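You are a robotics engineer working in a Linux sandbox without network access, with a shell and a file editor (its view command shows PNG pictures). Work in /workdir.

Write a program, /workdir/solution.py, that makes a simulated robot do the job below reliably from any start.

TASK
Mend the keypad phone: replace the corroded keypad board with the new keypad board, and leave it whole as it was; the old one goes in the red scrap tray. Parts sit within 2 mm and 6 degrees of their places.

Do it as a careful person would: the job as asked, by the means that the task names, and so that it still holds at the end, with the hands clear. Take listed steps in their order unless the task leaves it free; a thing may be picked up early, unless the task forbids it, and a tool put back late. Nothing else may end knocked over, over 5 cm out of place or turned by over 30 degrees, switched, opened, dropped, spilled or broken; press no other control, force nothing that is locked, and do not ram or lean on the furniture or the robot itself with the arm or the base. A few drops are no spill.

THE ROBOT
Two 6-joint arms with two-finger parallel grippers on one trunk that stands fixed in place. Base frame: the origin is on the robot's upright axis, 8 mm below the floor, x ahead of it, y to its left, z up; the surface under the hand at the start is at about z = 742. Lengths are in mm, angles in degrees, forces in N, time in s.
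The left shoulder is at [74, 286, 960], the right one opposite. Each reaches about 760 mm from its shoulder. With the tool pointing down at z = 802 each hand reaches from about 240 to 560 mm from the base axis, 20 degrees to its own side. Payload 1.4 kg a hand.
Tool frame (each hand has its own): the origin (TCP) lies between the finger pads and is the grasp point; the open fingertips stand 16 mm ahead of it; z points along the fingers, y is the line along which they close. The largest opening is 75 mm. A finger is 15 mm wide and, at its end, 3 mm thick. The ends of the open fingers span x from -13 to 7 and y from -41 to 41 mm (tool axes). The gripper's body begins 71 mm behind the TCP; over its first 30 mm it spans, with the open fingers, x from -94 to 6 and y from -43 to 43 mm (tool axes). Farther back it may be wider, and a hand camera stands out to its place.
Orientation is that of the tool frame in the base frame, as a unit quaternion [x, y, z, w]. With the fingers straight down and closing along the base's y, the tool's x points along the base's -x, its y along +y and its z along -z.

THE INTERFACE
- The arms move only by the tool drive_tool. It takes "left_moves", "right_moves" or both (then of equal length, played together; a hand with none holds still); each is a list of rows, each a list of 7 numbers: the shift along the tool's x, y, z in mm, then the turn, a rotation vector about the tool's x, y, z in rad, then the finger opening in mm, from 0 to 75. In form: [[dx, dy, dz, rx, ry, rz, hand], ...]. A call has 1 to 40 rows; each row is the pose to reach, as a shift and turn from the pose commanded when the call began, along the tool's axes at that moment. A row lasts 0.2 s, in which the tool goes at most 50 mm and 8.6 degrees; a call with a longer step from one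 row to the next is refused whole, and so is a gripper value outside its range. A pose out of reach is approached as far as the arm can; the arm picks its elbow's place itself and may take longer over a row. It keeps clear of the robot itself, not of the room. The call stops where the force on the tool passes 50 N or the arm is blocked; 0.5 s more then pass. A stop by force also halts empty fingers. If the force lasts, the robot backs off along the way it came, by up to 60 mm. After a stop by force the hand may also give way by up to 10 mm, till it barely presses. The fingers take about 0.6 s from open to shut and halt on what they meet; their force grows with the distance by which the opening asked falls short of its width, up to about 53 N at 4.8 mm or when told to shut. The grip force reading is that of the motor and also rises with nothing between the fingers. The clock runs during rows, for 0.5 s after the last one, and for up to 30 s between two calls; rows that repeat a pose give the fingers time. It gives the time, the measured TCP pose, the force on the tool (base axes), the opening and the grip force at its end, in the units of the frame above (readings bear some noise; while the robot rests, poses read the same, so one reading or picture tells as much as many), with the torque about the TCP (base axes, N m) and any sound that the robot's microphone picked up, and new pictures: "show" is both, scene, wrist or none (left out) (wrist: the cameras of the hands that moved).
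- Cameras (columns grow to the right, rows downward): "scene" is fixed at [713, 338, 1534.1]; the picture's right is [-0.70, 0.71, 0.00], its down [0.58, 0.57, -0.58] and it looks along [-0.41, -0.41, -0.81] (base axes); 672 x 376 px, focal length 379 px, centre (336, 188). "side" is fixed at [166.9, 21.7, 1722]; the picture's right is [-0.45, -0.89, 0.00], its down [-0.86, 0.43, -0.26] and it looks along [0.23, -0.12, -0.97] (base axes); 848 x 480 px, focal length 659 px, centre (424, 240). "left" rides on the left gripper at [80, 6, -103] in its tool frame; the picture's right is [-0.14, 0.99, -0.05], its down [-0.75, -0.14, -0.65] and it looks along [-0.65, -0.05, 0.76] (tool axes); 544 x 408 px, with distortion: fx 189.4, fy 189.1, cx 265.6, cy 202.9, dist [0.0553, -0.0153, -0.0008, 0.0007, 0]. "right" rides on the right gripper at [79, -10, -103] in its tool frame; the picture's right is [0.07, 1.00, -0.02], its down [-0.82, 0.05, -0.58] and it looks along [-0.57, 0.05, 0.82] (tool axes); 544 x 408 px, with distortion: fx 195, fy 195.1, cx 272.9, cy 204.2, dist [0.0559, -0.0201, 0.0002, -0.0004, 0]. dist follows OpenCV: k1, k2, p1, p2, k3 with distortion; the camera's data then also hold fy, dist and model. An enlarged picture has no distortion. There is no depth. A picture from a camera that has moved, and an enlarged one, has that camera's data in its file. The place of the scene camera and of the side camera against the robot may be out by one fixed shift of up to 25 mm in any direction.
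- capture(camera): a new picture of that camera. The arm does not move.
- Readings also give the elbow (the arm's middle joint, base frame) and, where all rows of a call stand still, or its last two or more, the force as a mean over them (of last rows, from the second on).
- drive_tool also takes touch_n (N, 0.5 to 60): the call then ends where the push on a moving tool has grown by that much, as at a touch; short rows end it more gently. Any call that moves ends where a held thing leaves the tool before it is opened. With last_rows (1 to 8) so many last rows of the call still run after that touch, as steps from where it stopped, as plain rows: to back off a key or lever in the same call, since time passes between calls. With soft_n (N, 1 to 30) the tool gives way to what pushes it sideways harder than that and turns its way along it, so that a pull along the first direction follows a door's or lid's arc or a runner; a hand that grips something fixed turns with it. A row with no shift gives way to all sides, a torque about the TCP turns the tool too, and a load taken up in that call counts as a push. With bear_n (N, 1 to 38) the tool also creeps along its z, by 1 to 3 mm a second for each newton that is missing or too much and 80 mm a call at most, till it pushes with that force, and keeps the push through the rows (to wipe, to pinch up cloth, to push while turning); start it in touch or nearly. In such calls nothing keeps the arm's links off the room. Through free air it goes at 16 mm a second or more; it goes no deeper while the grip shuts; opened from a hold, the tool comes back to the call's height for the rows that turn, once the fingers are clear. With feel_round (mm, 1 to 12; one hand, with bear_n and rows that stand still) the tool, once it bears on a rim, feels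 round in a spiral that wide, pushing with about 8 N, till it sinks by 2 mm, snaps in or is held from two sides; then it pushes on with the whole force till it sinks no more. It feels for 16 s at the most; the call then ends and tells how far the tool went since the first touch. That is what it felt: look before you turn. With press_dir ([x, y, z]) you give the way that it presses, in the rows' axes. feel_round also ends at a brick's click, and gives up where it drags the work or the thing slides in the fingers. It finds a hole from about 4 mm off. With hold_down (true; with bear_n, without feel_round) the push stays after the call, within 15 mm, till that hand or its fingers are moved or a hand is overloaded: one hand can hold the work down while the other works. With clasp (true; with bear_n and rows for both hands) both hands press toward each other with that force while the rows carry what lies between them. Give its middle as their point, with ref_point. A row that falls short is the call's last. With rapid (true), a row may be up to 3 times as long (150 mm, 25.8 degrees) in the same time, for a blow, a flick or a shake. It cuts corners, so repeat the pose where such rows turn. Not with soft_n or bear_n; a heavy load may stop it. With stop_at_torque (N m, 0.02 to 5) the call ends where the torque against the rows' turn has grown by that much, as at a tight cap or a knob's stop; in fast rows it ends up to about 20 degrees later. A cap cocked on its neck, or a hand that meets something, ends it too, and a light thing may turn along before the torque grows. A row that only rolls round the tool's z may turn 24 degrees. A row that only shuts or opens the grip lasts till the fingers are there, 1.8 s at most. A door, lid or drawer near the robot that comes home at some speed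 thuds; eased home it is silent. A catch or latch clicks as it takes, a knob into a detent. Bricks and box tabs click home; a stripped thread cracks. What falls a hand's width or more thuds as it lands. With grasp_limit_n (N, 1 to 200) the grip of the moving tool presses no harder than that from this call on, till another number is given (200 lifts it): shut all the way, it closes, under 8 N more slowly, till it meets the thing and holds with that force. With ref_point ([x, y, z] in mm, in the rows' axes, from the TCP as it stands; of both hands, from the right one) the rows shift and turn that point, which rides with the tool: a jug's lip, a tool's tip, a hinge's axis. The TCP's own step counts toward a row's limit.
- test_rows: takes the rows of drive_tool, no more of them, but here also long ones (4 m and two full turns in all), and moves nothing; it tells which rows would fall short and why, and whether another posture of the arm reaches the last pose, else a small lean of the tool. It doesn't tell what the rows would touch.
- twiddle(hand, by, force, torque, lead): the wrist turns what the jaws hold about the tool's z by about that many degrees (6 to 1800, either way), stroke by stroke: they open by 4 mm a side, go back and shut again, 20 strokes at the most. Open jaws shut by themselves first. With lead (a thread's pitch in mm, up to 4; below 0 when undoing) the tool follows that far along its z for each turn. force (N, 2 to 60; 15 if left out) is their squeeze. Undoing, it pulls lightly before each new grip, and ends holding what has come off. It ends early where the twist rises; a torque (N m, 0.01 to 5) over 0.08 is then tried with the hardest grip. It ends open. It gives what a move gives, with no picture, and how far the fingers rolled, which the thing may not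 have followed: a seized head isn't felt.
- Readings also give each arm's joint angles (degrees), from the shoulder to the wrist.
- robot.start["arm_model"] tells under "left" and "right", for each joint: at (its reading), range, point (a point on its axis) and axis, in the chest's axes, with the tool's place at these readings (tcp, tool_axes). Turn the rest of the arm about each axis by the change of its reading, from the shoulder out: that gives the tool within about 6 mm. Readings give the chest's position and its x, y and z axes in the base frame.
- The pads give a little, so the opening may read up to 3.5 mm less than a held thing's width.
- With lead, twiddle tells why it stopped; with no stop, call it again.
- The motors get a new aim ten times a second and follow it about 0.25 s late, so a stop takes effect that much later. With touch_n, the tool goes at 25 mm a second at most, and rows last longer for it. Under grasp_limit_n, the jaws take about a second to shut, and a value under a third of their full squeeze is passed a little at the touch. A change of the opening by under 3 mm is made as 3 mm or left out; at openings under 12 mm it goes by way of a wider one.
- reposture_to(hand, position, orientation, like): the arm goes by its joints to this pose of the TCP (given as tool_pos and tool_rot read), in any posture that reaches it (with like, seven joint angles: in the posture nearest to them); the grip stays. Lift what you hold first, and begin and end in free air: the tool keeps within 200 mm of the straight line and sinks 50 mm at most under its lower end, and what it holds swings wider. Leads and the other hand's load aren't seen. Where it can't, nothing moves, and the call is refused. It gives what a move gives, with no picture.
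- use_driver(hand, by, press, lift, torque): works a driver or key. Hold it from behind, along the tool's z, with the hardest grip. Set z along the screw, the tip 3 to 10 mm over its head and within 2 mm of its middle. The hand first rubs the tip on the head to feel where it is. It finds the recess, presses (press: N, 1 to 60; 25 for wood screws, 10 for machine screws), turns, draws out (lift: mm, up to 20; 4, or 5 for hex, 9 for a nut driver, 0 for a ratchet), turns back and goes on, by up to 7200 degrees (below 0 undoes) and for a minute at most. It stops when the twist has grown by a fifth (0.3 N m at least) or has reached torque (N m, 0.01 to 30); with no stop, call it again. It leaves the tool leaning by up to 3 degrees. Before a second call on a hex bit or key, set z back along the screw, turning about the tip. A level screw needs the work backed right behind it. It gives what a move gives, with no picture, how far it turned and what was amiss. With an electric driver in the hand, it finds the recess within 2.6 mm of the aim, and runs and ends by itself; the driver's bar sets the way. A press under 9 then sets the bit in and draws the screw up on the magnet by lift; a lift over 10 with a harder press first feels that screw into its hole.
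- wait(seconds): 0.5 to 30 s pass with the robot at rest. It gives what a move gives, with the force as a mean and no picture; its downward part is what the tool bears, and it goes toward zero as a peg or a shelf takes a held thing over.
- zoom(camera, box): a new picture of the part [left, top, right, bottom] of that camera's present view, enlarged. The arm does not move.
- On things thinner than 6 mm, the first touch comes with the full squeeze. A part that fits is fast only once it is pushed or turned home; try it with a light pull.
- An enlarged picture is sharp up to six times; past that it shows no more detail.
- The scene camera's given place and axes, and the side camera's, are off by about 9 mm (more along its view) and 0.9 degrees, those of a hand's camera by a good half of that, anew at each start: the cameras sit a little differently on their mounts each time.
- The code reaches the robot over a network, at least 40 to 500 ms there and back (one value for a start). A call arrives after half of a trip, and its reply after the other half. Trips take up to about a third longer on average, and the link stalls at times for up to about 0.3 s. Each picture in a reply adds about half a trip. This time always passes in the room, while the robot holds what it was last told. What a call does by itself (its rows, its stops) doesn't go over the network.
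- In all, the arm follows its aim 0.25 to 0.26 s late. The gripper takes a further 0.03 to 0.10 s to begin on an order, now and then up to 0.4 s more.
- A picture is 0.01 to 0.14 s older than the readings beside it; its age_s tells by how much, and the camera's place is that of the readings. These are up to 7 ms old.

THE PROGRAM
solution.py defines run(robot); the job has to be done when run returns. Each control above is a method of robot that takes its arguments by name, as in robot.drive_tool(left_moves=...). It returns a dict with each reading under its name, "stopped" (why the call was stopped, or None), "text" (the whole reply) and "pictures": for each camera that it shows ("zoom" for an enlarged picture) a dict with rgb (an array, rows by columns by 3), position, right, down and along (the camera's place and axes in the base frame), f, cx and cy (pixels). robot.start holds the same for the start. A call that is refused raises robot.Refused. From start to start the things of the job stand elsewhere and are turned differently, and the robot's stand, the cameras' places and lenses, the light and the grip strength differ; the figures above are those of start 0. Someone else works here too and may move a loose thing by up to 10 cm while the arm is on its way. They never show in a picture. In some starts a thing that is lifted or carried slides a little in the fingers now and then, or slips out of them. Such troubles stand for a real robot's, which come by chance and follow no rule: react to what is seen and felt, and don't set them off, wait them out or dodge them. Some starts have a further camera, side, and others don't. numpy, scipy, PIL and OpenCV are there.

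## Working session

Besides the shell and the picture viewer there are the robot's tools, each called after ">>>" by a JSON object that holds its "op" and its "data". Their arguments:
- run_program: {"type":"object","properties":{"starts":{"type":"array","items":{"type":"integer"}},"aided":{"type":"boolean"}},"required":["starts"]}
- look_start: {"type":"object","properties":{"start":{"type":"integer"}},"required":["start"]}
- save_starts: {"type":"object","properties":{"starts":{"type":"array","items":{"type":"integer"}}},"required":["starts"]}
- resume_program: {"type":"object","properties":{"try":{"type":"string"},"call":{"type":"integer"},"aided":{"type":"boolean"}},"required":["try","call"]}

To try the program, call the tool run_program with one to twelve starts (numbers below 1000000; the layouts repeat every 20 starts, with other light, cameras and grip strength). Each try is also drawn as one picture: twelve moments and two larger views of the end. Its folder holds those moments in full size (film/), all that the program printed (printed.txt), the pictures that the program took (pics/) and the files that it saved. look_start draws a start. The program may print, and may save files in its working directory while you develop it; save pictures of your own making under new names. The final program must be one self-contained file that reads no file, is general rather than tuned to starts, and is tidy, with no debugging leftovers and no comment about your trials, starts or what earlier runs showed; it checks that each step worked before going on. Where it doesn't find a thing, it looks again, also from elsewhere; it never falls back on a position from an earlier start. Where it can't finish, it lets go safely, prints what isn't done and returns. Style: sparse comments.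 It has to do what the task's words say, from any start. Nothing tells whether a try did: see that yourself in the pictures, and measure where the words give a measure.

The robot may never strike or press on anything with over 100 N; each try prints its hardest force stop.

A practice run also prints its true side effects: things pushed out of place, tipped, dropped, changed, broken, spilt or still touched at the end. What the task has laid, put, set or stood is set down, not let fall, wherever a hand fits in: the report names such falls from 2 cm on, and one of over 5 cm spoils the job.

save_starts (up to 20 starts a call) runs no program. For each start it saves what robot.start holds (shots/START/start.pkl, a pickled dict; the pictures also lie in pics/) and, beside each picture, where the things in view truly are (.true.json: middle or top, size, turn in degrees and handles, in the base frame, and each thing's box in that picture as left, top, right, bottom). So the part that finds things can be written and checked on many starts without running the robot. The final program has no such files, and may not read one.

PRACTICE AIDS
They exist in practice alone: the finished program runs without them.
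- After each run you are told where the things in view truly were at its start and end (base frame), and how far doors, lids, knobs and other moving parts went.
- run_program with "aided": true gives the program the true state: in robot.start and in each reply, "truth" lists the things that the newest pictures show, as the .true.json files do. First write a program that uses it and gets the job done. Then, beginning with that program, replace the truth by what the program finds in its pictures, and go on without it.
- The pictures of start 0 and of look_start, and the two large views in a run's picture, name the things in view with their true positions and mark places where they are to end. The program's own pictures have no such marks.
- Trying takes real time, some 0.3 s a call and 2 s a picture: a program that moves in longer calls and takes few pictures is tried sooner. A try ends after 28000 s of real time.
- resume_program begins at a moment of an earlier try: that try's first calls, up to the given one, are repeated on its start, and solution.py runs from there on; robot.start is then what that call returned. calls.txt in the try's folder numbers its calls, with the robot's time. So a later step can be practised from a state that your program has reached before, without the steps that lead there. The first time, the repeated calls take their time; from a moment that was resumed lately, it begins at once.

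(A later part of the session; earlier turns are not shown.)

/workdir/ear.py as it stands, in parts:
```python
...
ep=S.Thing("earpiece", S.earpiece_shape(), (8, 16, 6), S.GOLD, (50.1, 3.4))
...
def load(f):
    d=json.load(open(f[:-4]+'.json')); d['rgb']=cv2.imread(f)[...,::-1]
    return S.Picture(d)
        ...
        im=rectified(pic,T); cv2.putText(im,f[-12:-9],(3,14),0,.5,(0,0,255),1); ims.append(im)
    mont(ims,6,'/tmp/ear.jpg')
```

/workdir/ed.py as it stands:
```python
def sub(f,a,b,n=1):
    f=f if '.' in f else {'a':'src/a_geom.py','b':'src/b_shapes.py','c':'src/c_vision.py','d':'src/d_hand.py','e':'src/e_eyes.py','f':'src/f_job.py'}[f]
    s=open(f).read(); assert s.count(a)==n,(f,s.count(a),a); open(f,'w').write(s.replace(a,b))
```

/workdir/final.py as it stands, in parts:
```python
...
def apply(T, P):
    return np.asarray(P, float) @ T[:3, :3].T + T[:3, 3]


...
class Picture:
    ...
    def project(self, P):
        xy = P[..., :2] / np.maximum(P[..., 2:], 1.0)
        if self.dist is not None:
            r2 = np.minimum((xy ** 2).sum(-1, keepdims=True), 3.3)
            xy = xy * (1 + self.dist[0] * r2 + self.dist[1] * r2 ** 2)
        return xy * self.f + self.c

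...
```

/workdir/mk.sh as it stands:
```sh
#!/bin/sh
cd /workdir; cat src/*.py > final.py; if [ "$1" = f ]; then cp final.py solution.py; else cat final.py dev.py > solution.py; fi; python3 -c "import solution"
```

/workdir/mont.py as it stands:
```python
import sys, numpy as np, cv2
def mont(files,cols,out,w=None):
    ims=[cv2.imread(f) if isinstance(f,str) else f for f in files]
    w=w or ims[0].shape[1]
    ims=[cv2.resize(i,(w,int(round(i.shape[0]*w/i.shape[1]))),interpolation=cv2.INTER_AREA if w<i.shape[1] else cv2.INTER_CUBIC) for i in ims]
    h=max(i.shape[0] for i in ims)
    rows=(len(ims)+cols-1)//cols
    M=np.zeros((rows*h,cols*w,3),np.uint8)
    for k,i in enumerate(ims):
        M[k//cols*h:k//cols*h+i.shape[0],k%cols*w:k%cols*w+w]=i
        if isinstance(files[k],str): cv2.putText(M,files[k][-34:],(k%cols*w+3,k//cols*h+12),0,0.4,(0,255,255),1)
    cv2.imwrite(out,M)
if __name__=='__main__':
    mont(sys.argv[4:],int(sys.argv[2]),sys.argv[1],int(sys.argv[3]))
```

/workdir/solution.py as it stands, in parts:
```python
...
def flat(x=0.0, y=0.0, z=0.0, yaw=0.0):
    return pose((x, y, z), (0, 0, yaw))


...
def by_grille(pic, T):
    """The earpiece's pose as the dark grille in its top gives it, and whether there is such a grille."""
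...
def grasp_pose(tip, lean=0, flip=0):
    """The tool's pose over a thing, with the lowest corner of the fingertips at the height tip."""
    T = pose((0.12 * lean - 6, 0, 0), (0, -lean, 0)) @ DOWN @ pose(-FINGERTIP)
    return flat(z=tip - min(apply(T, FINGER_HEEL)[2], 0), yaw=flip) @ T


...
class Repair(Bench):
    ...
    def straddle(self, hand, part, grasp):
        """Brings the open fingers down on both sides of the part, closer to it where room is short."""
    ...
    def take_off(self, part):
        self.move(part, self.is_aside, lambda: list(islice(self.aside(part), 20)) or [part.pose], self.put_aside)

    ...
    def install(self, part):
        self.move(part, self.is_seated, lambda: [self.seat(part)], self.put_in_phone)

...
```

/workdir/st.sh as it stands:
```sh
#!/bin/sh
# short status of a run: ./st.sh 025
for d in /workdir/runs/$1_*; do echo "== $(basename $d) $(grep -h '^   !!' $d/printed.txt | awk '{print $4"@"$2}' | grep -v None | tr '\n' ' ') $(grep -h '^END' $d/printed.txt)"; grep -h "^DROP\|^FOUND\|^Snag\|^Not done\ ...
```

>>> {"op": "run_program", "data": {"starts": [92,4,5,10,11], "aided": true}}

```text
start 92: the program ran to its end; ended at 707 s after 295 calls; force stops 0; side effects: none; picture: runs/061_start92/film.png
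truly, at the start (base frame, mm): new keypad board middle [484.0, -292.0, 740.0], turned -101.0 degrees; grey rubber keypad middle [352.0, -21.0, 758.0], turned -96.0 degrees; small phone display middle [396.0, -25.0, 757.0], turned -96.0 degrees; black back shell middle [374.0, -23.0, 747.0], turned -96.0 degrees; orange front cover middle [374.0, -23.0, 753.0], turned -96.0 degrees; scrap top [431.0, 319.0, 734.0], turned -113.0 degrees; narrow board rest middle [486.0, -293.0, 734.0], turned -76.0 degrees; red scrap tray middle [431.0, 319.0, 742.0], turned -113.0 degrees; leaflet middle [613.0, -21.0, 858.0], turned -100.0 degrees
truly, at the end (base frame, mm): new keypad board middle [484.0, -292.0, 740.0], turned -101.0 degrees; white mid frame middle [374.0, -23.0, 753.0], turned -96.0 degrees; grey rubber keypad middle [352.0, -20.0, 758.0], turned -96.0 degrees; small phone display middle [396.0, -25.0, 757.0], turned -96.0 degrees; gold earpiece middle [424.0, -28.0, 757.0], turned -96.0 degrees; black back shell middle [374.0, -23.0, 747.0], turned -96.0 degrees; orange front cover middle [374.0, -23.0, 753.0], turned -97.0 degrees; scrap top [431.0, 319.0, 734.0], turned -113.0 degrees; red scrap tray middle [431.0, 319.0, 742.0], turned -113.0 degrees; narrow board rest middle [486.0, -293.0, 734.0], turned -76.0 degrees; privacy film pack middle [54.0, -673.0, 639.0], turned -6.0 degrees
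0 t0.0) err [-0.8  2.7 -5.4] [-0.3  0.8 -0. ] short -5.4 F [ 0.5  0.4 -1.2]  e121
END t 707 cpu 18
=============================================================================================================================================================================================================================================================================================================================================================================================================================================================================================================================================================================================================================================================================================================================================================================================================================================================================================================================================================================================================================================================================================================================================================================================================================================================================================================================================================================================================================================================================================================================================================================================================================================================================================================================================================================================================================================================================================================================================================================================================================================================================================================================================================================================================================================================================================================================================================================================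===================================================================================================

start 4: the program ran to its end; ended at 1096 s after 456 calls; force stops 0; side effects: none; picture: runs/061_start4/film.png
truly, at the start (base frame, mm): new keypad board middle [321.0, -403.0, 753.0], turned -95.0 degrees; grey rubber keypad middle [269.0, -70.0, 772.0], turned -95.0 degrees; small phone display middle [314.0, -74.0, 770.0], turned -95.0 degrees; black back shell middle [292.0, -72.0, 760.0], turned -95.0 degrees; orange front cover middle [292.0, -72.0, 767.0], turned -95.0 degrees; scrap top [400.0, 220.0, 747.0], turned -148.0 degrees; leaflet middle [516.0, -99.0, 870.0], turned -102.0 degrees; narrow board rest middle [327.0, -401.0, 748.0], turned -95.0 degrees; red scrap tray middle [400.0, 220.0, 755.0], turned -148.0 degrees
truly, at the end (base frame, mm): new keypad board middle [321.0, -403.0, 753.0], turned -95.0 degrees; grey rubber keypad middle [270.0, -71.0, 772.0], turned -95.0 degrees; small phone display middle [314.0, -74.0, 770.0], turned -95.0 degrees; black back shell middle [292.0, -72.0, 760.0], turned -95.0 degrees; orange front cover middle [292.0, -72.0, 767.0], turned -95.0 degrees; scrap top [400.0, 220.0, 747.0], turned -148.0 degrees; narrow board rest middle [327.0, -401.0, 748.0], turned -95.0 degrees; coiled cable middle [347.0, 634.0, 915.0]; red scrap tray middle [400.0, 220.0, 755.0], turned -148.0 degrees; bottom right small parts cabinet drawer middle [537.0, 644.0, 937.0], slid to 0.0 (shut 0.0, open 125.0); third right small parts cabinet drawer middle [537.0, 644.0, 1010.0], slid to 0.0 (shut 0.0, open 125.0); second right small parts cabinet drawer middle [537.0, 644.0, 1083.0], slid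 to 0.0 (shut 0.0, open 125.0); leaflet middle [516.0, -99.0, 870.0], turned -102.0 degrees
truly, parts that move: bottom right small parts cabinet drawer slides from 0 (shut) to 125 (open) mm: 0 at the start, 0 to 0 on the way, 0 at the end; third right small parts cabinet drawer slides from 0 (shut) to 125 (open) mm: 0 at the start, 0 to 0 on the way, 0 at the end; second right small parts cabinet drawer slides from 0 (shut) to 125 (open) mm: 0 at the start, 0 to 0 on the way, 0 at the end
 t0.0) err [-2.5  1.1 -3.1] [-0.1 -0.1  0.3] short -3.1 F [-1.9  0.8 -1.8]  e118
END t 1096 cpu 35
===========================================================================================================================================================================================================================================================================================================================================================================================================================================================================================================================================================================================================================================================================================================================================================================================================================================================================================================================================================================================================================================================================================================================================================================================================================================================================================================================================================================================================================================================================================================================================================================================================================================================================================================================================================================================================================================================================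=====================================================================================================================================================================================================================================================================================================================================================================================================================================================================================================================================================================================================================

start 5: the program ran to its end; ended at 816 s after 325 calls; force stops 0; side effects: none; picture: runs/061_start5/film.png
truly, at the start (base frame, mm): new keypad board middle [520.0, -190.0, 736.0], turned -75.0 degrees; grey rubber keypad middle [457.0, -71.0, 754.0], turned -79.0 degrees; small phone display middle [500.0, -63.0, 752.0], turned -79.0 degrees; black back shell middle [479.0, -67.0, 742.0], turned -79.0 degrees; orange front cover middle [479.0, -67.0, 749.0], turned -79.0 degrees; scrap top [517.0, 303.0, 730.0], turned -95.0 degrees; red scrap tray middle [517.0, 303.0, 738.0], turned -95.0 degrees; narrow board rest middle [515.0, -192.0, 730.0], turned -45.0 degrees; leaflet middle [751.0, -25.0, 858.0], turned -77.0 degrees
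truly, at the end (base frame, mm): new keypad board middle [520.0, -190.0, 736.0], turned -75.0 degrees; grey rubber keypad middle [458.0, -71.0, 754.0], turned -78.0 degrees; small phone display middle [500.0, -63.0, 752.0], turned -79.0 degrees; black back shell middle [479.0, -67.0, 742.0], turned -79.0 degrees; orange front cover middle [479.0, -67.0, 749.0], turned -79.0 degrees; scrap top [517.0, 303.0, 730.0], turned -95.0 degrees; red scrap tray middle [517.0, 303.0, 738.0], turned -95.0 degrees; narrow board rest middle [515.0, -192.0, 730.0], turned -45.0 degrees; bottom right small parts cabinet drawer middle [520.0, 688.0, 920.0], slid to 0.0 (shut 0.0, open 125.0); third right small parts cabinet drawer middle [520.0, 688.0, 993.0], slid to 0.0 (shut 0.0, open 125.0); second right small parts cabinet drawer middle [520.0, 688.0, 1066.0], slid to 0.0 (shut 0.0, open 125.0); top drawer middle [356.0, 805.0, 770.0], slid to 0.0 (shut 0.0, open 475.0)
truly, parts that move: bottom right small parts cabinet drawer slides from 0 (shut) to 125 (open) mm: 0 at the start, 0 to 0 on the way, 0 at the end; second right small parts cabinet drawer slides from 0 (shut) to 125 (open) mm: 0 at the start, 0 to 0 on the way, 0 at the end; top drawer slides from 0 (shut) to 475 (open) mm: 0 at the start, 0 to 0 on the way, 0 at the end; third right small parts cabinet drawer slides from 0 (shut) to 125 (open) mm: 0 at the start, 0 to 0 on the way, 0 at the end
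0 t0.0) err [ 3.1 -0.3 -1.1] [ 0.5 -0.5  0.1] short -1.2 F [ 0.3 -0.1  0. ]  e122
END t 816 cpu 20
=============================================================================================================================================================================================================================================================================================================================================================================================================================================================================================================================================================================================================================================================================================================================================================================================================================================================================================================================================================================================================================================================================================================================================================================================================================================================================================================================================================================================================================================================================================================================================================================================================================================================================================================================================================================================================================================================================================================================================================================================================================================================================================================================================================================================================================================================================================================================================================================================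===================================================================================================

start 10: the program ran to its end; ended at 499 s after 227 calls; force stops 0; side effects: none; picture: runs/061_start10/film.png
truly, at the start (base frame, mm): new keypad board middle [522.0, -256.0, 748.0], turned 65.0 degrees; grey rubber keypad middle [408.0, 55.0, 766.0], turned -91.0 degrees; small phone display middle [453.0, 54.0, 764.0], turned -91.0 degrees; black back shell middle [431.0, 55.0, 754.0], turned -91.0 degrees; orange front cover middle [431.0, 55.0, 761.0], turned -91.0 degrees; scrap top [437.0, 320.0, 742.0], turned -89.0 degrees; red scrap tray middle [437.0, 320.0, 750.0], turned -89.0 degrees; narrow board rest middle [518.0, -258.0, 742.0], turned -134.0 degrees; leaflet middle [723.0, 56.0, 880.0], turned -90.0 degrees
truly, at the end (base frame, mm): new keypad board middle [522.0, -256.0, 748.0], turned 65.0 degrees; grey rubber keypad middle [409.0, 55.0, 766.0], turned -91.0 degrees; small phone display middle [453.0, 55.0, 764.0], turned -91.0 degrees; black back shell middle [431.0, 55.0, 754.0], turned -91.0 degrees; orange front cover middle [431.0, 55.0, 761.0], turned -91.0 degrees; scrap top [437.0, 320.0, 742.0], turned -89.0 degrees; red scrap tray middle [437.0, 320.0, 750.0], turned -89.0 degrees; privacy film pack middle [167.0, -620.0, 647.0], turned -1.0 degrees; narrow board rest middle [518.0, -258.0, 742.0], turned -134.0 degrees; screen glass pack middle [162.0, -651.0, 644.0], turned -2.0 degrees; earpiece pack middle [153.0, -682.0, 633.0], turned -1.0 degrees; privacy film pack middle [172.0, -710.0, 641.0], turned -2.0 degrees
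0 t0.0) err [ 2.6  1.  -1.4] [-0.   0.2  0. ] short -1.4 F [ 1.4  0.6 -1.1]  e118
END t 499 cpu 14
=============================================================================================================================================================================================================================================================================================================================================================================================================================================================================================================================================================================================================================================================================================================================================================================================================================================================================================================================================================================================================================================================================================================================================================================================================================================================================================================================================================================================================================================================================================================================================================================================================================================================================================================================================================================================================================================================================================================================================================================================================================================================================================================================================================================================================================================================================================================================================================================================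===================================================================================================

start 11: the program ran to its end; ended at 636 s after 235 calls; force stops 0; side effects: none; picture: runs/061_start11/film.png
truly, at the start (base frame, mm): new keypad board middle [490.0, -78.0, 752.0], turned -83.0 degrees; grey rubber keypad middle [342.0, 144.0, 772.0], turned -77.0 degrees; small phone display middle [386.0, 154.0, 770.0], turned -77.0 degrees; black back shell middle [365.0, 149.0, 759.0], turned -77.0 degrees; orange front cover middle [365.0, 149.0, 766.0], turned -77.0 degrees; scrap top [291.0, 457.0, 747.0], turned -76.0 degrees; red scrap tray middle [291.0, 457.0, 755.0], turned -76.0 degrees; narrow board rest middle [490.0, -79.0, 747.0], turned -105.0 degrees; leaflet middle [659.0, 212.0, 885.0], turned -76.0 degrees
truly, at the end (base frame, mm): new keypad board middle [490.0, -78.0, 752.0], turned -83.0 degrees; white mid frame middle [364.0, 149.0, 766.0], turned -77.0 degrees; grey rubber keypad middle [342.0, 144.0, 772.0], turned -76.0 degrees; small phone display middle [386.0, 154.0, 770.0], turned -76.0 degrees; black back shell middle [365.0, 149.0, 759.0], turned -77.0 degrees; orange front cover middle [365.0, 149.0, 766.0], turned -76.0 degrees; scrap top [291.0, 457.0, 747.0], turned -76.0 degrees; red scrap tray middle [291.0, 457.0, 755.0], turned -76.0 degrees; privacy film pack middle [278.0, -570.0, 651.0], turned 13.0 degrees; screen glass pack middle [281.0, -601.0, 653.0], turned 12.0 degrees; earpiece pack middle [279.0, -634.0, 641.0], turned 13.0 degrees; privacy film pack middle [306.0, -656.0, 644.0], turned 12.0 degrees; lens guard pack middle [307.0, -685.0, 643.0], turned 13.0 degrees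; narrow board rest middle [490.0, -79.0, 747.0], turned -105.0 degrees
truly, parts that move: bottom right small parts cabinet drawer slides from 0 (shut) to 125 (open) mm: 0 at the start, 0 to 0 on the way, 0 at the end; third right small parts cabinet drawer slides from 0 (shut) to 125 (open) mm: 0 at the start, 0 to 0 on the way, 0 at the end
0 t0.0) err [-1.7 -2.  -4.4] [-0.2  0.7 -0.5] short -4.4 F [-1.   0.4 -1.1]  e119
END t 636 cpu 14
===============================================================================================================================================================================================================================================================================================================================================================================================================================================================================================================================================================================================================================================================================================================================================================================================================================================================================================================================================================================================================================================================================================================================================================================================================================================================================================================================================================================================================================================================================================================================================================================================================================================================================================================================================================================================================================================================================================================================================================================================================================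=================================================================================================================================================================================================================================================================================================================================================================================================================================================================
```

```bash
cd /workdir; ./st.sh 061; sed -i "/print('='\*2400)/d" dev.py; tail -3 dev.py
```

```text
== 061_start10 pop@120 snap@486  END t 499 cpu 14
      1 FOUND at first [49.  -0.1  4. ] yaw 0 tilt 0 (0.0,0.0,0.2 y-0.6 t0.3)
      1 Snag (harness) the left arm stopped in row 2 (left hand): the held thing left the tool; the commanded pose is now the me
      1 DROP [49.  -0.1  4. ] yaw 0 tilt 0 v031 t 212
      1 FOUND [49.  -0.1  4. ] yaw 0 tilt 0 (0.1,0.1,0.2 y0.2 t0.2) [] v035 t 217
      1 DROP [50.   1.9  5. ] yaw -9 tilt 9 v040 t 260
      1 Snag: the earpiece isn't seen in the hand.
      1 FOUND [50.  -0.1  4. ] yaw 0 tilt 0 (-0.3,-0.1,0.2 y0.5 t0.2) [] v063 t 373
      1 Snag (harness) the grip on the earpiece is 0.0 mm wide
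      1 DROP [50.  -0.1  4. ] yaw 0 tilt 0 v065 t 406
      1 FOUND [49.  -0.1  4. ] yaw 0 tilt 0 (-0.1,0.3,0.1 y-0.3 t0.1) [] v069 t 410
      1 The phone ok
== 061_start11 pop@147 snap@620  END t 636 cpu 14
      1 FOUND at first [50.4  0.7  4. ] yaw 0 tilt 0 (0.1,-0.1,0.0 y-0.1 t0.2)
      1 DROP [51.2 -0.5  4. ] yaw -10 tilt 7 v034 t 261
      1 FOUND [51.2 -0.5  4. ] yaw -10 tilt 7 (1.1,-0.5,0.0 y-3.7 t0.1) ['gold earpiece'] v038 t 267
      1 DROP [49.5  0.9  5. ] yaw -29 tilt 6 v043 t 315
      1 FOUND [50.2 -0.3  5. ] yaw 1 tilt 15 (0.8,-1.1,0.0 y1.4 t0.1) ['gold earpiece'] v061 t 421
      1 DROP [50.7  1.6  5. ] yaw 8 tilt 19 v067 t 474
      1 FOUND [50.7  1.6  5. ] yaw 8 tilt 19 (-0.7,0.8,-0.0 y1.5 t0.1) ['gold earpiece'] v071 t 480
      1 The phone ok
== 061_start4 pop@107 SHORT@388 snap@1083  END t 1096 cpu 35
      1 FOUND at first [50.2 -0.6  4. ] yaw 0 tilt 0 (0.0,0.0,0.1 y0.0 t0.1)
      1 DROP [50.2 -0.6  4. ] yaw 0 tilt 0 v030 t 208
      1 FOUND [50.2 -0.6  4. ] yaw 0 tilt 0 (0.2,-0.2,0.1 y-0.1 t0.1) [] v034 t 213
      1 DROP [50.2 -0.6  5. ] yaw -25 tilt 8 v039 t 252
      1 Snag: the grip on the earpiece is 0.0 mm wide.
      1 Snag: the right arm fell short.
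      2 Snag: the grip on the earpiece is 0.0 mm wide.
      1 Snag: the earpiece isn't where it was.
      1 Snag: the earpiece isn't seen in the hand.
      1 FOUND [50.2  0.4  5. ] yaw -173 tilt 7 (1.0,0.7,0.1 y1.4 t0.2) ['gold earpiece'] v120 t 817
      1 Snag (harness) the earpiece isn't seen in the hand
      1 DROP [ 30.5 -84.7 -19. ] yaw -174 tilt 0 v125 t 858
      1 FOUND [50.2 -0.6  4. ] yaw 0 tilt 0 (-0.2,-0.3,0.1 y-0.0 t0.1) [] v147 t 974
      1 The phone ok
== 061_start5 pop@184 snap@800  END t 816 cpu 20
      1 FOUND at first [47.9 -0.1  4. ] yaw 0 tilt 0 (-0.6,-0.3,0.1 y-0.7 t0.0)
      1 DROP [47.9 -0.1  5. ] yaw -8 tilt 17 v046 t 301
      1 Snag: the grip on the earpiece is 0.4 mm wide.
      1 FOUND [47.9 -0.1  4. ] yaw 0 tilt 0 (-0.4,-0.3,0.2 y0.8 t0.1) [] v074 t 448
      1 DROP [48.8 -0.3  5. ] yaw 15 tilt 9 v080 t 508
      1 FOUND [49.   0.7  4. ] yaw 0 tilt 0 (-0.0,0.2,0.1 y1.0 t0.1) [] v101 t 621
      1 Snag (harness) the grip on the earpiece is 17.4 mm wide
      1 DROP [49.   0.7  4. ] yaw 0 tilt 0 v103 t 650
      1 FOUND [48.8 -0.3  4. ] yaw 0 tilt 0 (-0.0,0.1,0.1 y0.5 t0.0) [] v107 t 655
      1 The phone ok
== 061_start92 pop@116 snap@694  END t 707 cpu 18
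      1 FOUND at first [50.2  0.3  4. ] yaw 0 tilt 0 (-0.2,-0.1,0.3 y-0.1 t0.3)
      1 DROP [49.4 -0.8  4. ] yaw -8 tilt 15 v031 t 239
      1 Snag: the earpiece isn't seen in the hand.
      1 FOUND [49.4 -0.8  4. ] yaw -1 tilt 0 (-0.4,-0.0,0.2 y-1.1 t0.3) [] v070 t 430
      1 DROP [50.1  1.2  5. ] yaw -13 tilt 19 v075 t 480
      1 FOUND [51.2  0.4  5. ] yaw 4 tilt 24 (0.9,0.7,0.3 y3.3 t0.3) ['gold earpiece'] v098 t 593
      1 Snag (harness) the grip on the earpiece is 18.5 mm wide
      1 DROP [51.2  0.4  5. ] yaw 4 tilt 24 v100 t 626
      1 FOUND [51.1  1.4  5. ] yaw 4 tilt 21 (0.8,0.9,0.3 y3.5 t0.3) ['gold earpiece'] v104 t 631
      1 The phone ok
    try: _run(robot)
    except Exception: print("CRASH",traceback.format_exc().replace("Traceback","Tb"))
    print('END t',round(_CLK[0]),'cpu',round(time.process_time()))
```

```bash
cd /workdir; awk '/^DROP \[50.1  1.2/,/^FOUND \[51.2/' runs/061_start92/printed.txt | grep -v "phone holder\| display\| keypad\|mid frame" | cut -c1-130 | head -80
```

```text
DROP [50.1  1.2  5. ] yaw -13 tilt 19 v075 t 480
    go r (376.7,-22.9,800.1 y-5.4 t0.0) err [-1.4 -2.  -4. ] [0.1 0.4 0.1] short -4.0 F [ 1.5  0.7 -0.4] se e78
    go r (376.6,-22.5,800.0 y-5.2 t0.0) err [ 0.3 -1.1  0.6] [ 0.2  0.1 -0.1] short 0.6 F [-1.2 -1.6  0.3] se e76
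   v080 r earpiece r 4 q 0.94 [ -1.1   1.4   0.2  -0.1  -0.3 -13.9] (424.3,-25.4,752.4 y-19.2 t0.0)
> install earpiece t 489
> pick earpiece right 0 0 t 489
    go r (425.3,-25.7,796.4 y-19.2 t0.0) err [-1.2  0.2 -3.6] [0.3 0.2 0.1] short -3.6 F [ 1.2  1.8 -0.3] se e63
   v081 r earpiece r 4 q 0.78 [ 0.  -0.   0.   0.   0.   0.8] (424.3,-25.5,752.4 y-18.3 t0.0)
    go r (425.3,-25.8,777.4 y-18.3 t0.0) err [-0.9 -0.2 -0.4] [ 0.1  0.1 -0.2] short -0.4 F [-2.4 -0.1  0.4] se e64
   v082 r earpiece r 4 q 0.93 [ 0.1  0.1  0.   0.   0.  -0.1] (424.4,-25.4,752.4 y-18.4 t0.0)
    go r (425.4,-25.7,771.4 y-18.4 t0.0) err [1.7 1.1 2.9] [-0.6 -0.3 -0.3] short 2.9 F [-0.2 -0.1  0.7] se e65
    go r (425.4,-25.7,771.4 y-18.4 t0.0) err [1.8 1.3 4.1] [-0.2 -0.3  0.1] short 4.1 F [0.3 0.3 0.4] se e64
    go r (425.4,-25.7,771.4 y-18.4 t0.0) err [1.6 1.1 2.7] [-0.4 -0.2  0.1] short 2.7 F [-0.8  0.7  0.9] se e65
    go r (425.4,-25.7,789.2 y-18.4 t0.0) err [ -5.5  -3.  -12.8] [ 1.1  1.  -0. ] short -12.7 F [ 2.6  0.2 -1. ]  e65
    go r (425.4,-25.7,796.4 y-18.4 t0.0) err [-1.  -1.4 -4.6] [ 0.7  0.3 -0.2] short -4.5 F [ 0.8  1.2 -0.5] se e63
   v083 r earpiece r 4 q 0.81 [-0.3 -0.8  0.   0.   0.  -0.4] (423.9,-26.1,752.4 y-18.8 t0.0)
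    go r (424.9,-26.4,778.4 y-18.8 t0.0) err [-1.5 -0.  -0.2] [ 0.1  0.1 -0.2] short -0.2 F [-0.2  0.5  0. ] se e65
   v084 r earpiece r 4 q 0.50 [0.1 0.1 0.  0.  0.  0.2] (424.1,-26.0,752.4 y-18.6 t0.0)
   v084 r earpiece r 14 q 0.76 [0.1 0.1 0.  0.  0.  0.2] (424.1,-26.0,752.4 y-18.6 t0.0)
    go r (425.0,-26.3,771.4 y-18.6 t0.0) err [1.8 0.5 2.7] [-0.4 -0.2 -0. ] short 2.6 F [-1.  -1.3  1.2] sesh e65
    go r (425.0,-26.3,771.4 y-18.6 t0.0) err [1.5 0.7 2.6] [-0.2 -0.3  0.3] short 2.5 F [3.1 1.2 2.6] sesh e65
    go r (425.0,-26.3,771.4 y-18.6 t0.0) err [0.9 1.8 2.4] [-0.3 -0.3 -0. ] short 2.3 F [-2.9 -2.   0.8] sesh e65
   fingers 0 14.7
    go r (426.1,-24.9,781.9 y-18.7 t0.4) err [-2.7 -2.  -4.4] [ 0.6  0.5 -0. ] short -4.4 F [-1.9 -1.4 -0.2] shto e65
    go r (423.4,-27.0,795.1 y-18.7 t0.3) err [-2.1 -1.6 -5.3] [ 0.6  0.5 -0. ] short -5.2 F [ 0.7  0.3 -0.8] se e64
   v085 r earpiece r 4 q 0.50 [-0.6 -0.  -0.   1.1 -1.  -1.4] (418.3,-29.8,768.2 y-20.0 t0.0)
   v085 r earpiece r 14 q 0.11 [ 0.4 -0.7 -0.   1.1 -1.  -1.1] (418.9,-30.7,768.2 y-19.7 t0.0)
    go r (421.3,-28.6,795.1 y-18.7 t1.1) err [-0.  -0.3 -0.5] [ 0.   0.2 -0. ] short -0.5 F [-0.3  0.   0. ] se e63
   v086 r earpiece r 4 q 0.50 [ 0.   0.   0.   0.  -0.2  0.3] (418.2,-30.1,772.9 y-19.7 t0.0)
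   v086 r earpiece r 14 q 0.11 [ 1.  -0.7  0.   0.  -0.2  0.6] (418.9,-31.0,772.9 y-19.4 t0.0)
> put_in_phone right (425.2,-26.9,752.2 y-5.2 t0.3) t 550
    go r (428.0,-25.0,785.8 y-4.2 t1.4) err [-1.3 -1.1 -3.5] [0.1 0.2 0.2] short -3.5 F [4.1 3.  0.5] se e55
   v087 r earpiece r 4 q 0.11 [-0.3  1.9 -0.   0.1 -0.4 -0.1] (423.8,-26.1,760.7 y-5.5 t0.0)
   v087 r earpiece r 14 q 0.50 [-0.2  1.9  0.   0.1 -0.4  0. ] (423.9,-26.2,760.7 y-5.3 t0.0)
    go r (428.2,-26.9,779.8 y-4.3 t1.8) err [-0.6 -0.5 -2.8] [ 0.2  0.2 -0.1] short -2.8 F [ 2.2  1.8 -0.3] se e55
   v088 r earpiece r 4 q 0.50 [-0.1  0.1 -0.   0.1 -0.4 -0.3] (424.5,-27.3,755.4 y-5.5 t0.0)
   v088 r earpiece r 14 q 0.50 [-0.1  0.1 -0.   0.1 -0.4 -0.4] (424.5,-27.3,755.4 y-5.5 t0.0)
    go r (428.4,-27.0,779.7 y-3.9 t2.2) err [2.2 1.7 4.3] [-0.2 -0.5  0.2] short 4.3 F [ 1.1  0.2 -0.7] se e53
   v089 r earpiece r 4 q 0.50 [-0.  -0.1  0.  -0.3  0.2 -0.1] (427.6,-25.2,762.5 y-5.5 t0.0)
   v089 r earpiece r 14 q 0.50 [ 0.2 -0.1 -0.  -0.3  0.2  0.2] (427.8,-25.2,762.5 y-5.2 t0.0)
    go r (428.4,-27.0,779.7 y-3.9 t1.9) err [-1.5 -0.6  0.1] [-0.   0.1 -0. ] short 0.1 F [-1.3 -0.7 -1.2] se e55
   v090 r earpiece r 4 q 0.50 [ 0.   0.1  0.  -0.1 -0.4  0.1] (423.7,-27.5,758.3 y-5.1 t0.0)
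   v090 r earpiece r 14 q 0.50 [ 0.2  0.1  0.  -0.1 -0.4  0.3] (423.8,-27.4,758.3 y-5.0 t0.0)
    go r (428.4,-27.1,779.7 y-4.0 t2.2) err [-1.7 -0.5 -1.5] [ 0.3  0.2 -0. ] short -1.5 F [-1.2 -0.7 -0.2] se e55
   v091 r earpiece r 4 q 0.50 [ 0.   0.1  0.   0.2 -0.4 -0.3] (423.5,-27.4,756.7 y-5.5 t0.0)
   v091 r earpiece r 14 q 0.50 [ 0.   0.1  0.   0.2 -0.4 -0.4] (423.5,-27.4,756.7 y-5.6 t0.0)
    go r (428.6,-27.1,779.7 y-3.7 t2.7) err [1.6 0.3 2. ] [-0.2 -0.3  0.1] short 1.9 F [ 0.3 -0.2 -1. ] se e53
   v092 r earpiece r 4 q 0.50 [-0.  -0.1  0.  -0.3  0.1  0. ] (427.0,-26.6,760.1 y-5.3 t0.0)
   v092 r earpiece r 14 q 0.50 [ 0.1 -0.1  0.  -0.3  0.1  0.1] (427.1,-26.6,760.1 y-5.2 t0.0)
    go r (428.6,-27.1,772.7 y-3.7 t2.5) err [2.1 0.2 1.9] [-0.3 -0.4  0. ] short 1.9 F [2.5 0.9 0.2] shto e54
   v093 r earpiece r 4 q 0.50 [ 0.2 -0.  -0.  -0.4  0.1  0.5] (427.6,-26.6,753.1 y-4.8 t0.0)
   v093 r earpiece r 14 q 0.50 [ 0.2 -0.  -0.  -0.4  0.1  0.5] (427.6,-26.6,753.1 y-4.8 t0.0)
   fingers 26.8 26.8
    go r (428.6,-25.9,798.5 y-3.5 t2.5) err [ 0.8 -0.5 -2.6] [ 0.   0.2 -0. ] short -2.6 F [2.1 1.4 0. ] se e51
   v094 r earpiece r 4 q 0.59 [-1.  -0.9 -0.9 -0.1 -0.1  3.1] (425.8,-26.5,752.4 y-1.6 t0.0)
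   v094 r earpiece r 14 q 0.54 [-1.  -0.9 -0.9 -0.1 -0.1  3. ] (425.8,-26.5,752.4 y-1.7 t0.0)
    go r (376.6,-22.4,800.0 y-5.2 t0.0) err [0.6 1.5 1.2] [-0.3 -0.2 -0.2] short 1.2 F [ 1.1  1.  -0.2] se e77
   v098 r earpiece r 4 q 0.94 [ 0.9  0.7  0.3 -0.  -0.3  3.3] (425.8,-26.5,752.5 y-2.2 t0.0)
FOUND [51.2  0.4  5. ] yaw 4 tilt 24 (0.9,0.7,0.3 y3.3 t0.3) ['gold earpiece'] v098 t 593
```

```bash
cd /workdir && cat > ear5.py <<'E'
import sys, pickle, lp
from ear import *
ims=[]
for a in sys.argv[1:]:
    d,ns=a.split(':')
    lo,hi=map(int,ns.split('-'))
    for n in range(lo,hi+1):
        pic,fits=lp.load(f'runs/{d}/v{n:03d}.pkl'); fs=[x for x in fits if len(x[0])==len(ep.shape)]
        if not fs: continue
        T=fs[0][1]; c=pic.project(S.apply(T,[(0,0,2)]))[0]; k=200/(34*pic.f[0]/T[2,3])
        im=cv2.warpAffine(pic.rgb[...,::-1],np.array([[k,0,100-k*c[0]],[0,k,85-k*c[1]]]),(200,170),flags=cv2.INTER_CUBIC)
        im=np.clip(im*(235/np.percentile(im,98)),0,255).astype('u1'); cv2.putText(im,f'{d[9:]} {n}',(2,12),0,.45,(0,0,255),1); ims.append(im)
mont(ims,8,'/tmp/ear.jpg')
E
python ear5.py 061_start92:75-98 061_start11:43-61 061_start4:136-143
```

```text
(no output)
```

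View /tmp/ear.jpg

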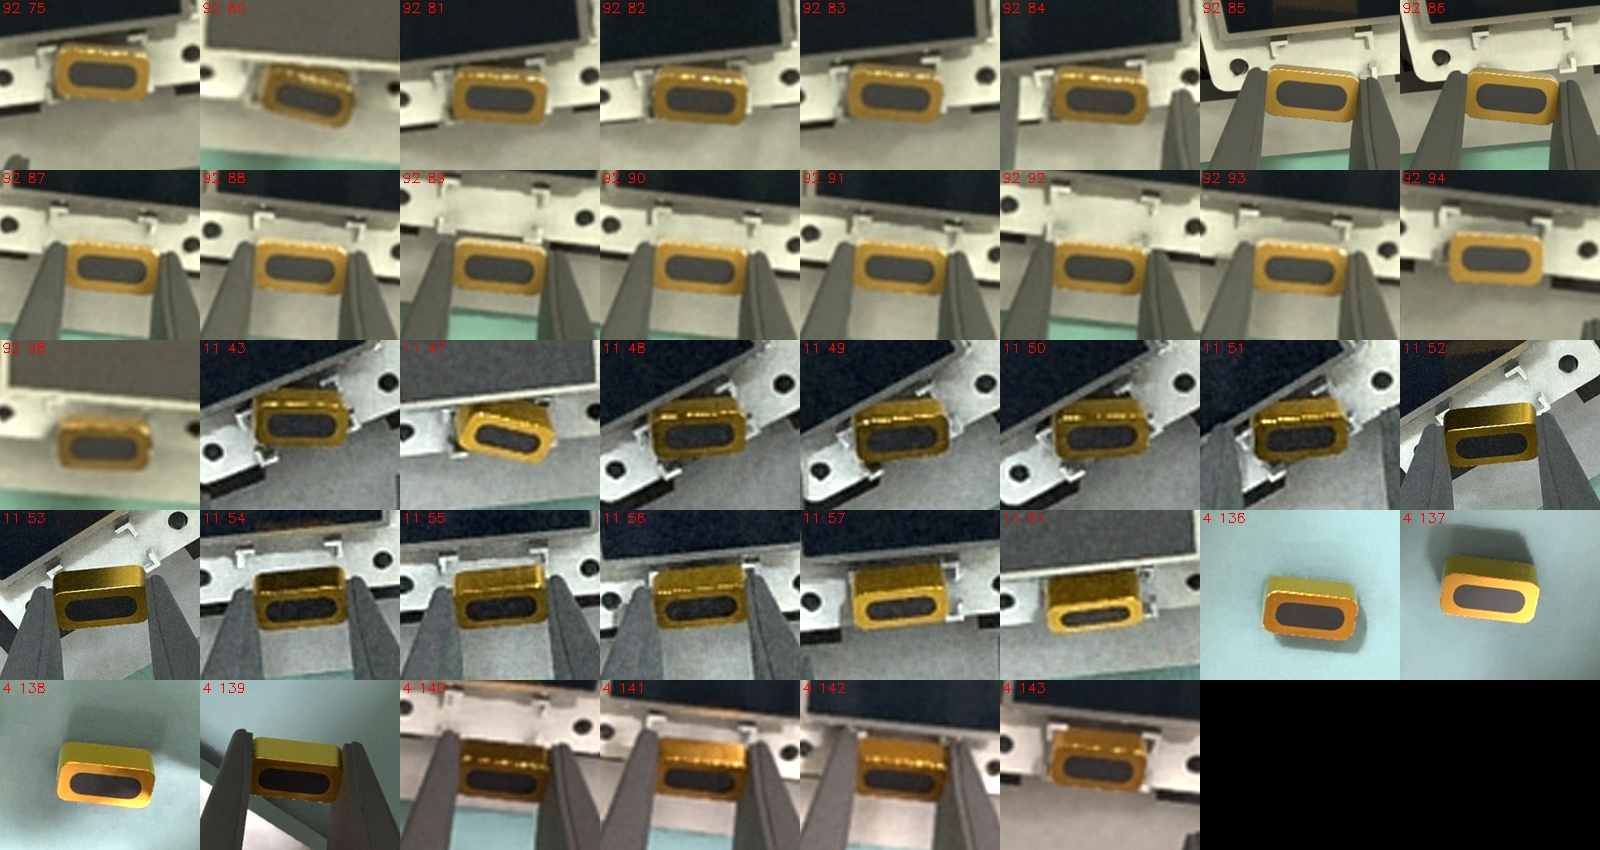

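```bash
cd /workdir && cat > e_.py <<'E'
from ed import sub
sub('e','''        return by_grille(pic, T)[0] if thing is self.earpiece else T, quality
''','''        if thing is self.earpiece:
            T, grille = by_grille(pic, T)
            if grille and thing is hand.held:  # the fingers hide much of its outline
                quality = 1.0
        return T, quality
''')
sub('f','''        return square and sideways < (2.2 if part in self.parts else 2.8) and height < (4 if part is self.cover else 2.7)
''','''        play = {self.earpiece: 1.2, self.keypad: 2.8, self.display: 2.8}.get(part, 2.2)
        return square and sideways < play and height < (4 if part is self.cover else 2.7)
''')
sub('f','''            for rider in astray:
                self.install(rider)
''','''            for rider in astray:
                if rider is self.earpiece and not rider.lost:
                    self.take_off(rider)  # on the table it lies level for a new grip
                self.install(rider)
''')
sub('f','''        try:
            self.straddle(hand, part, grasp_pose(part.tip, lean, flip))
''','''        off_display = flat(3 if part is self.earpiece else 0)
        try:
            self.straddle(hand, part, off_display @ grasp_pose(part.tip, lean, flip))
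''')
E
python e_.py && ./mk.sh && cat askew.py >> solution.py && python -c "import solution"
```

```text
(no output)
```

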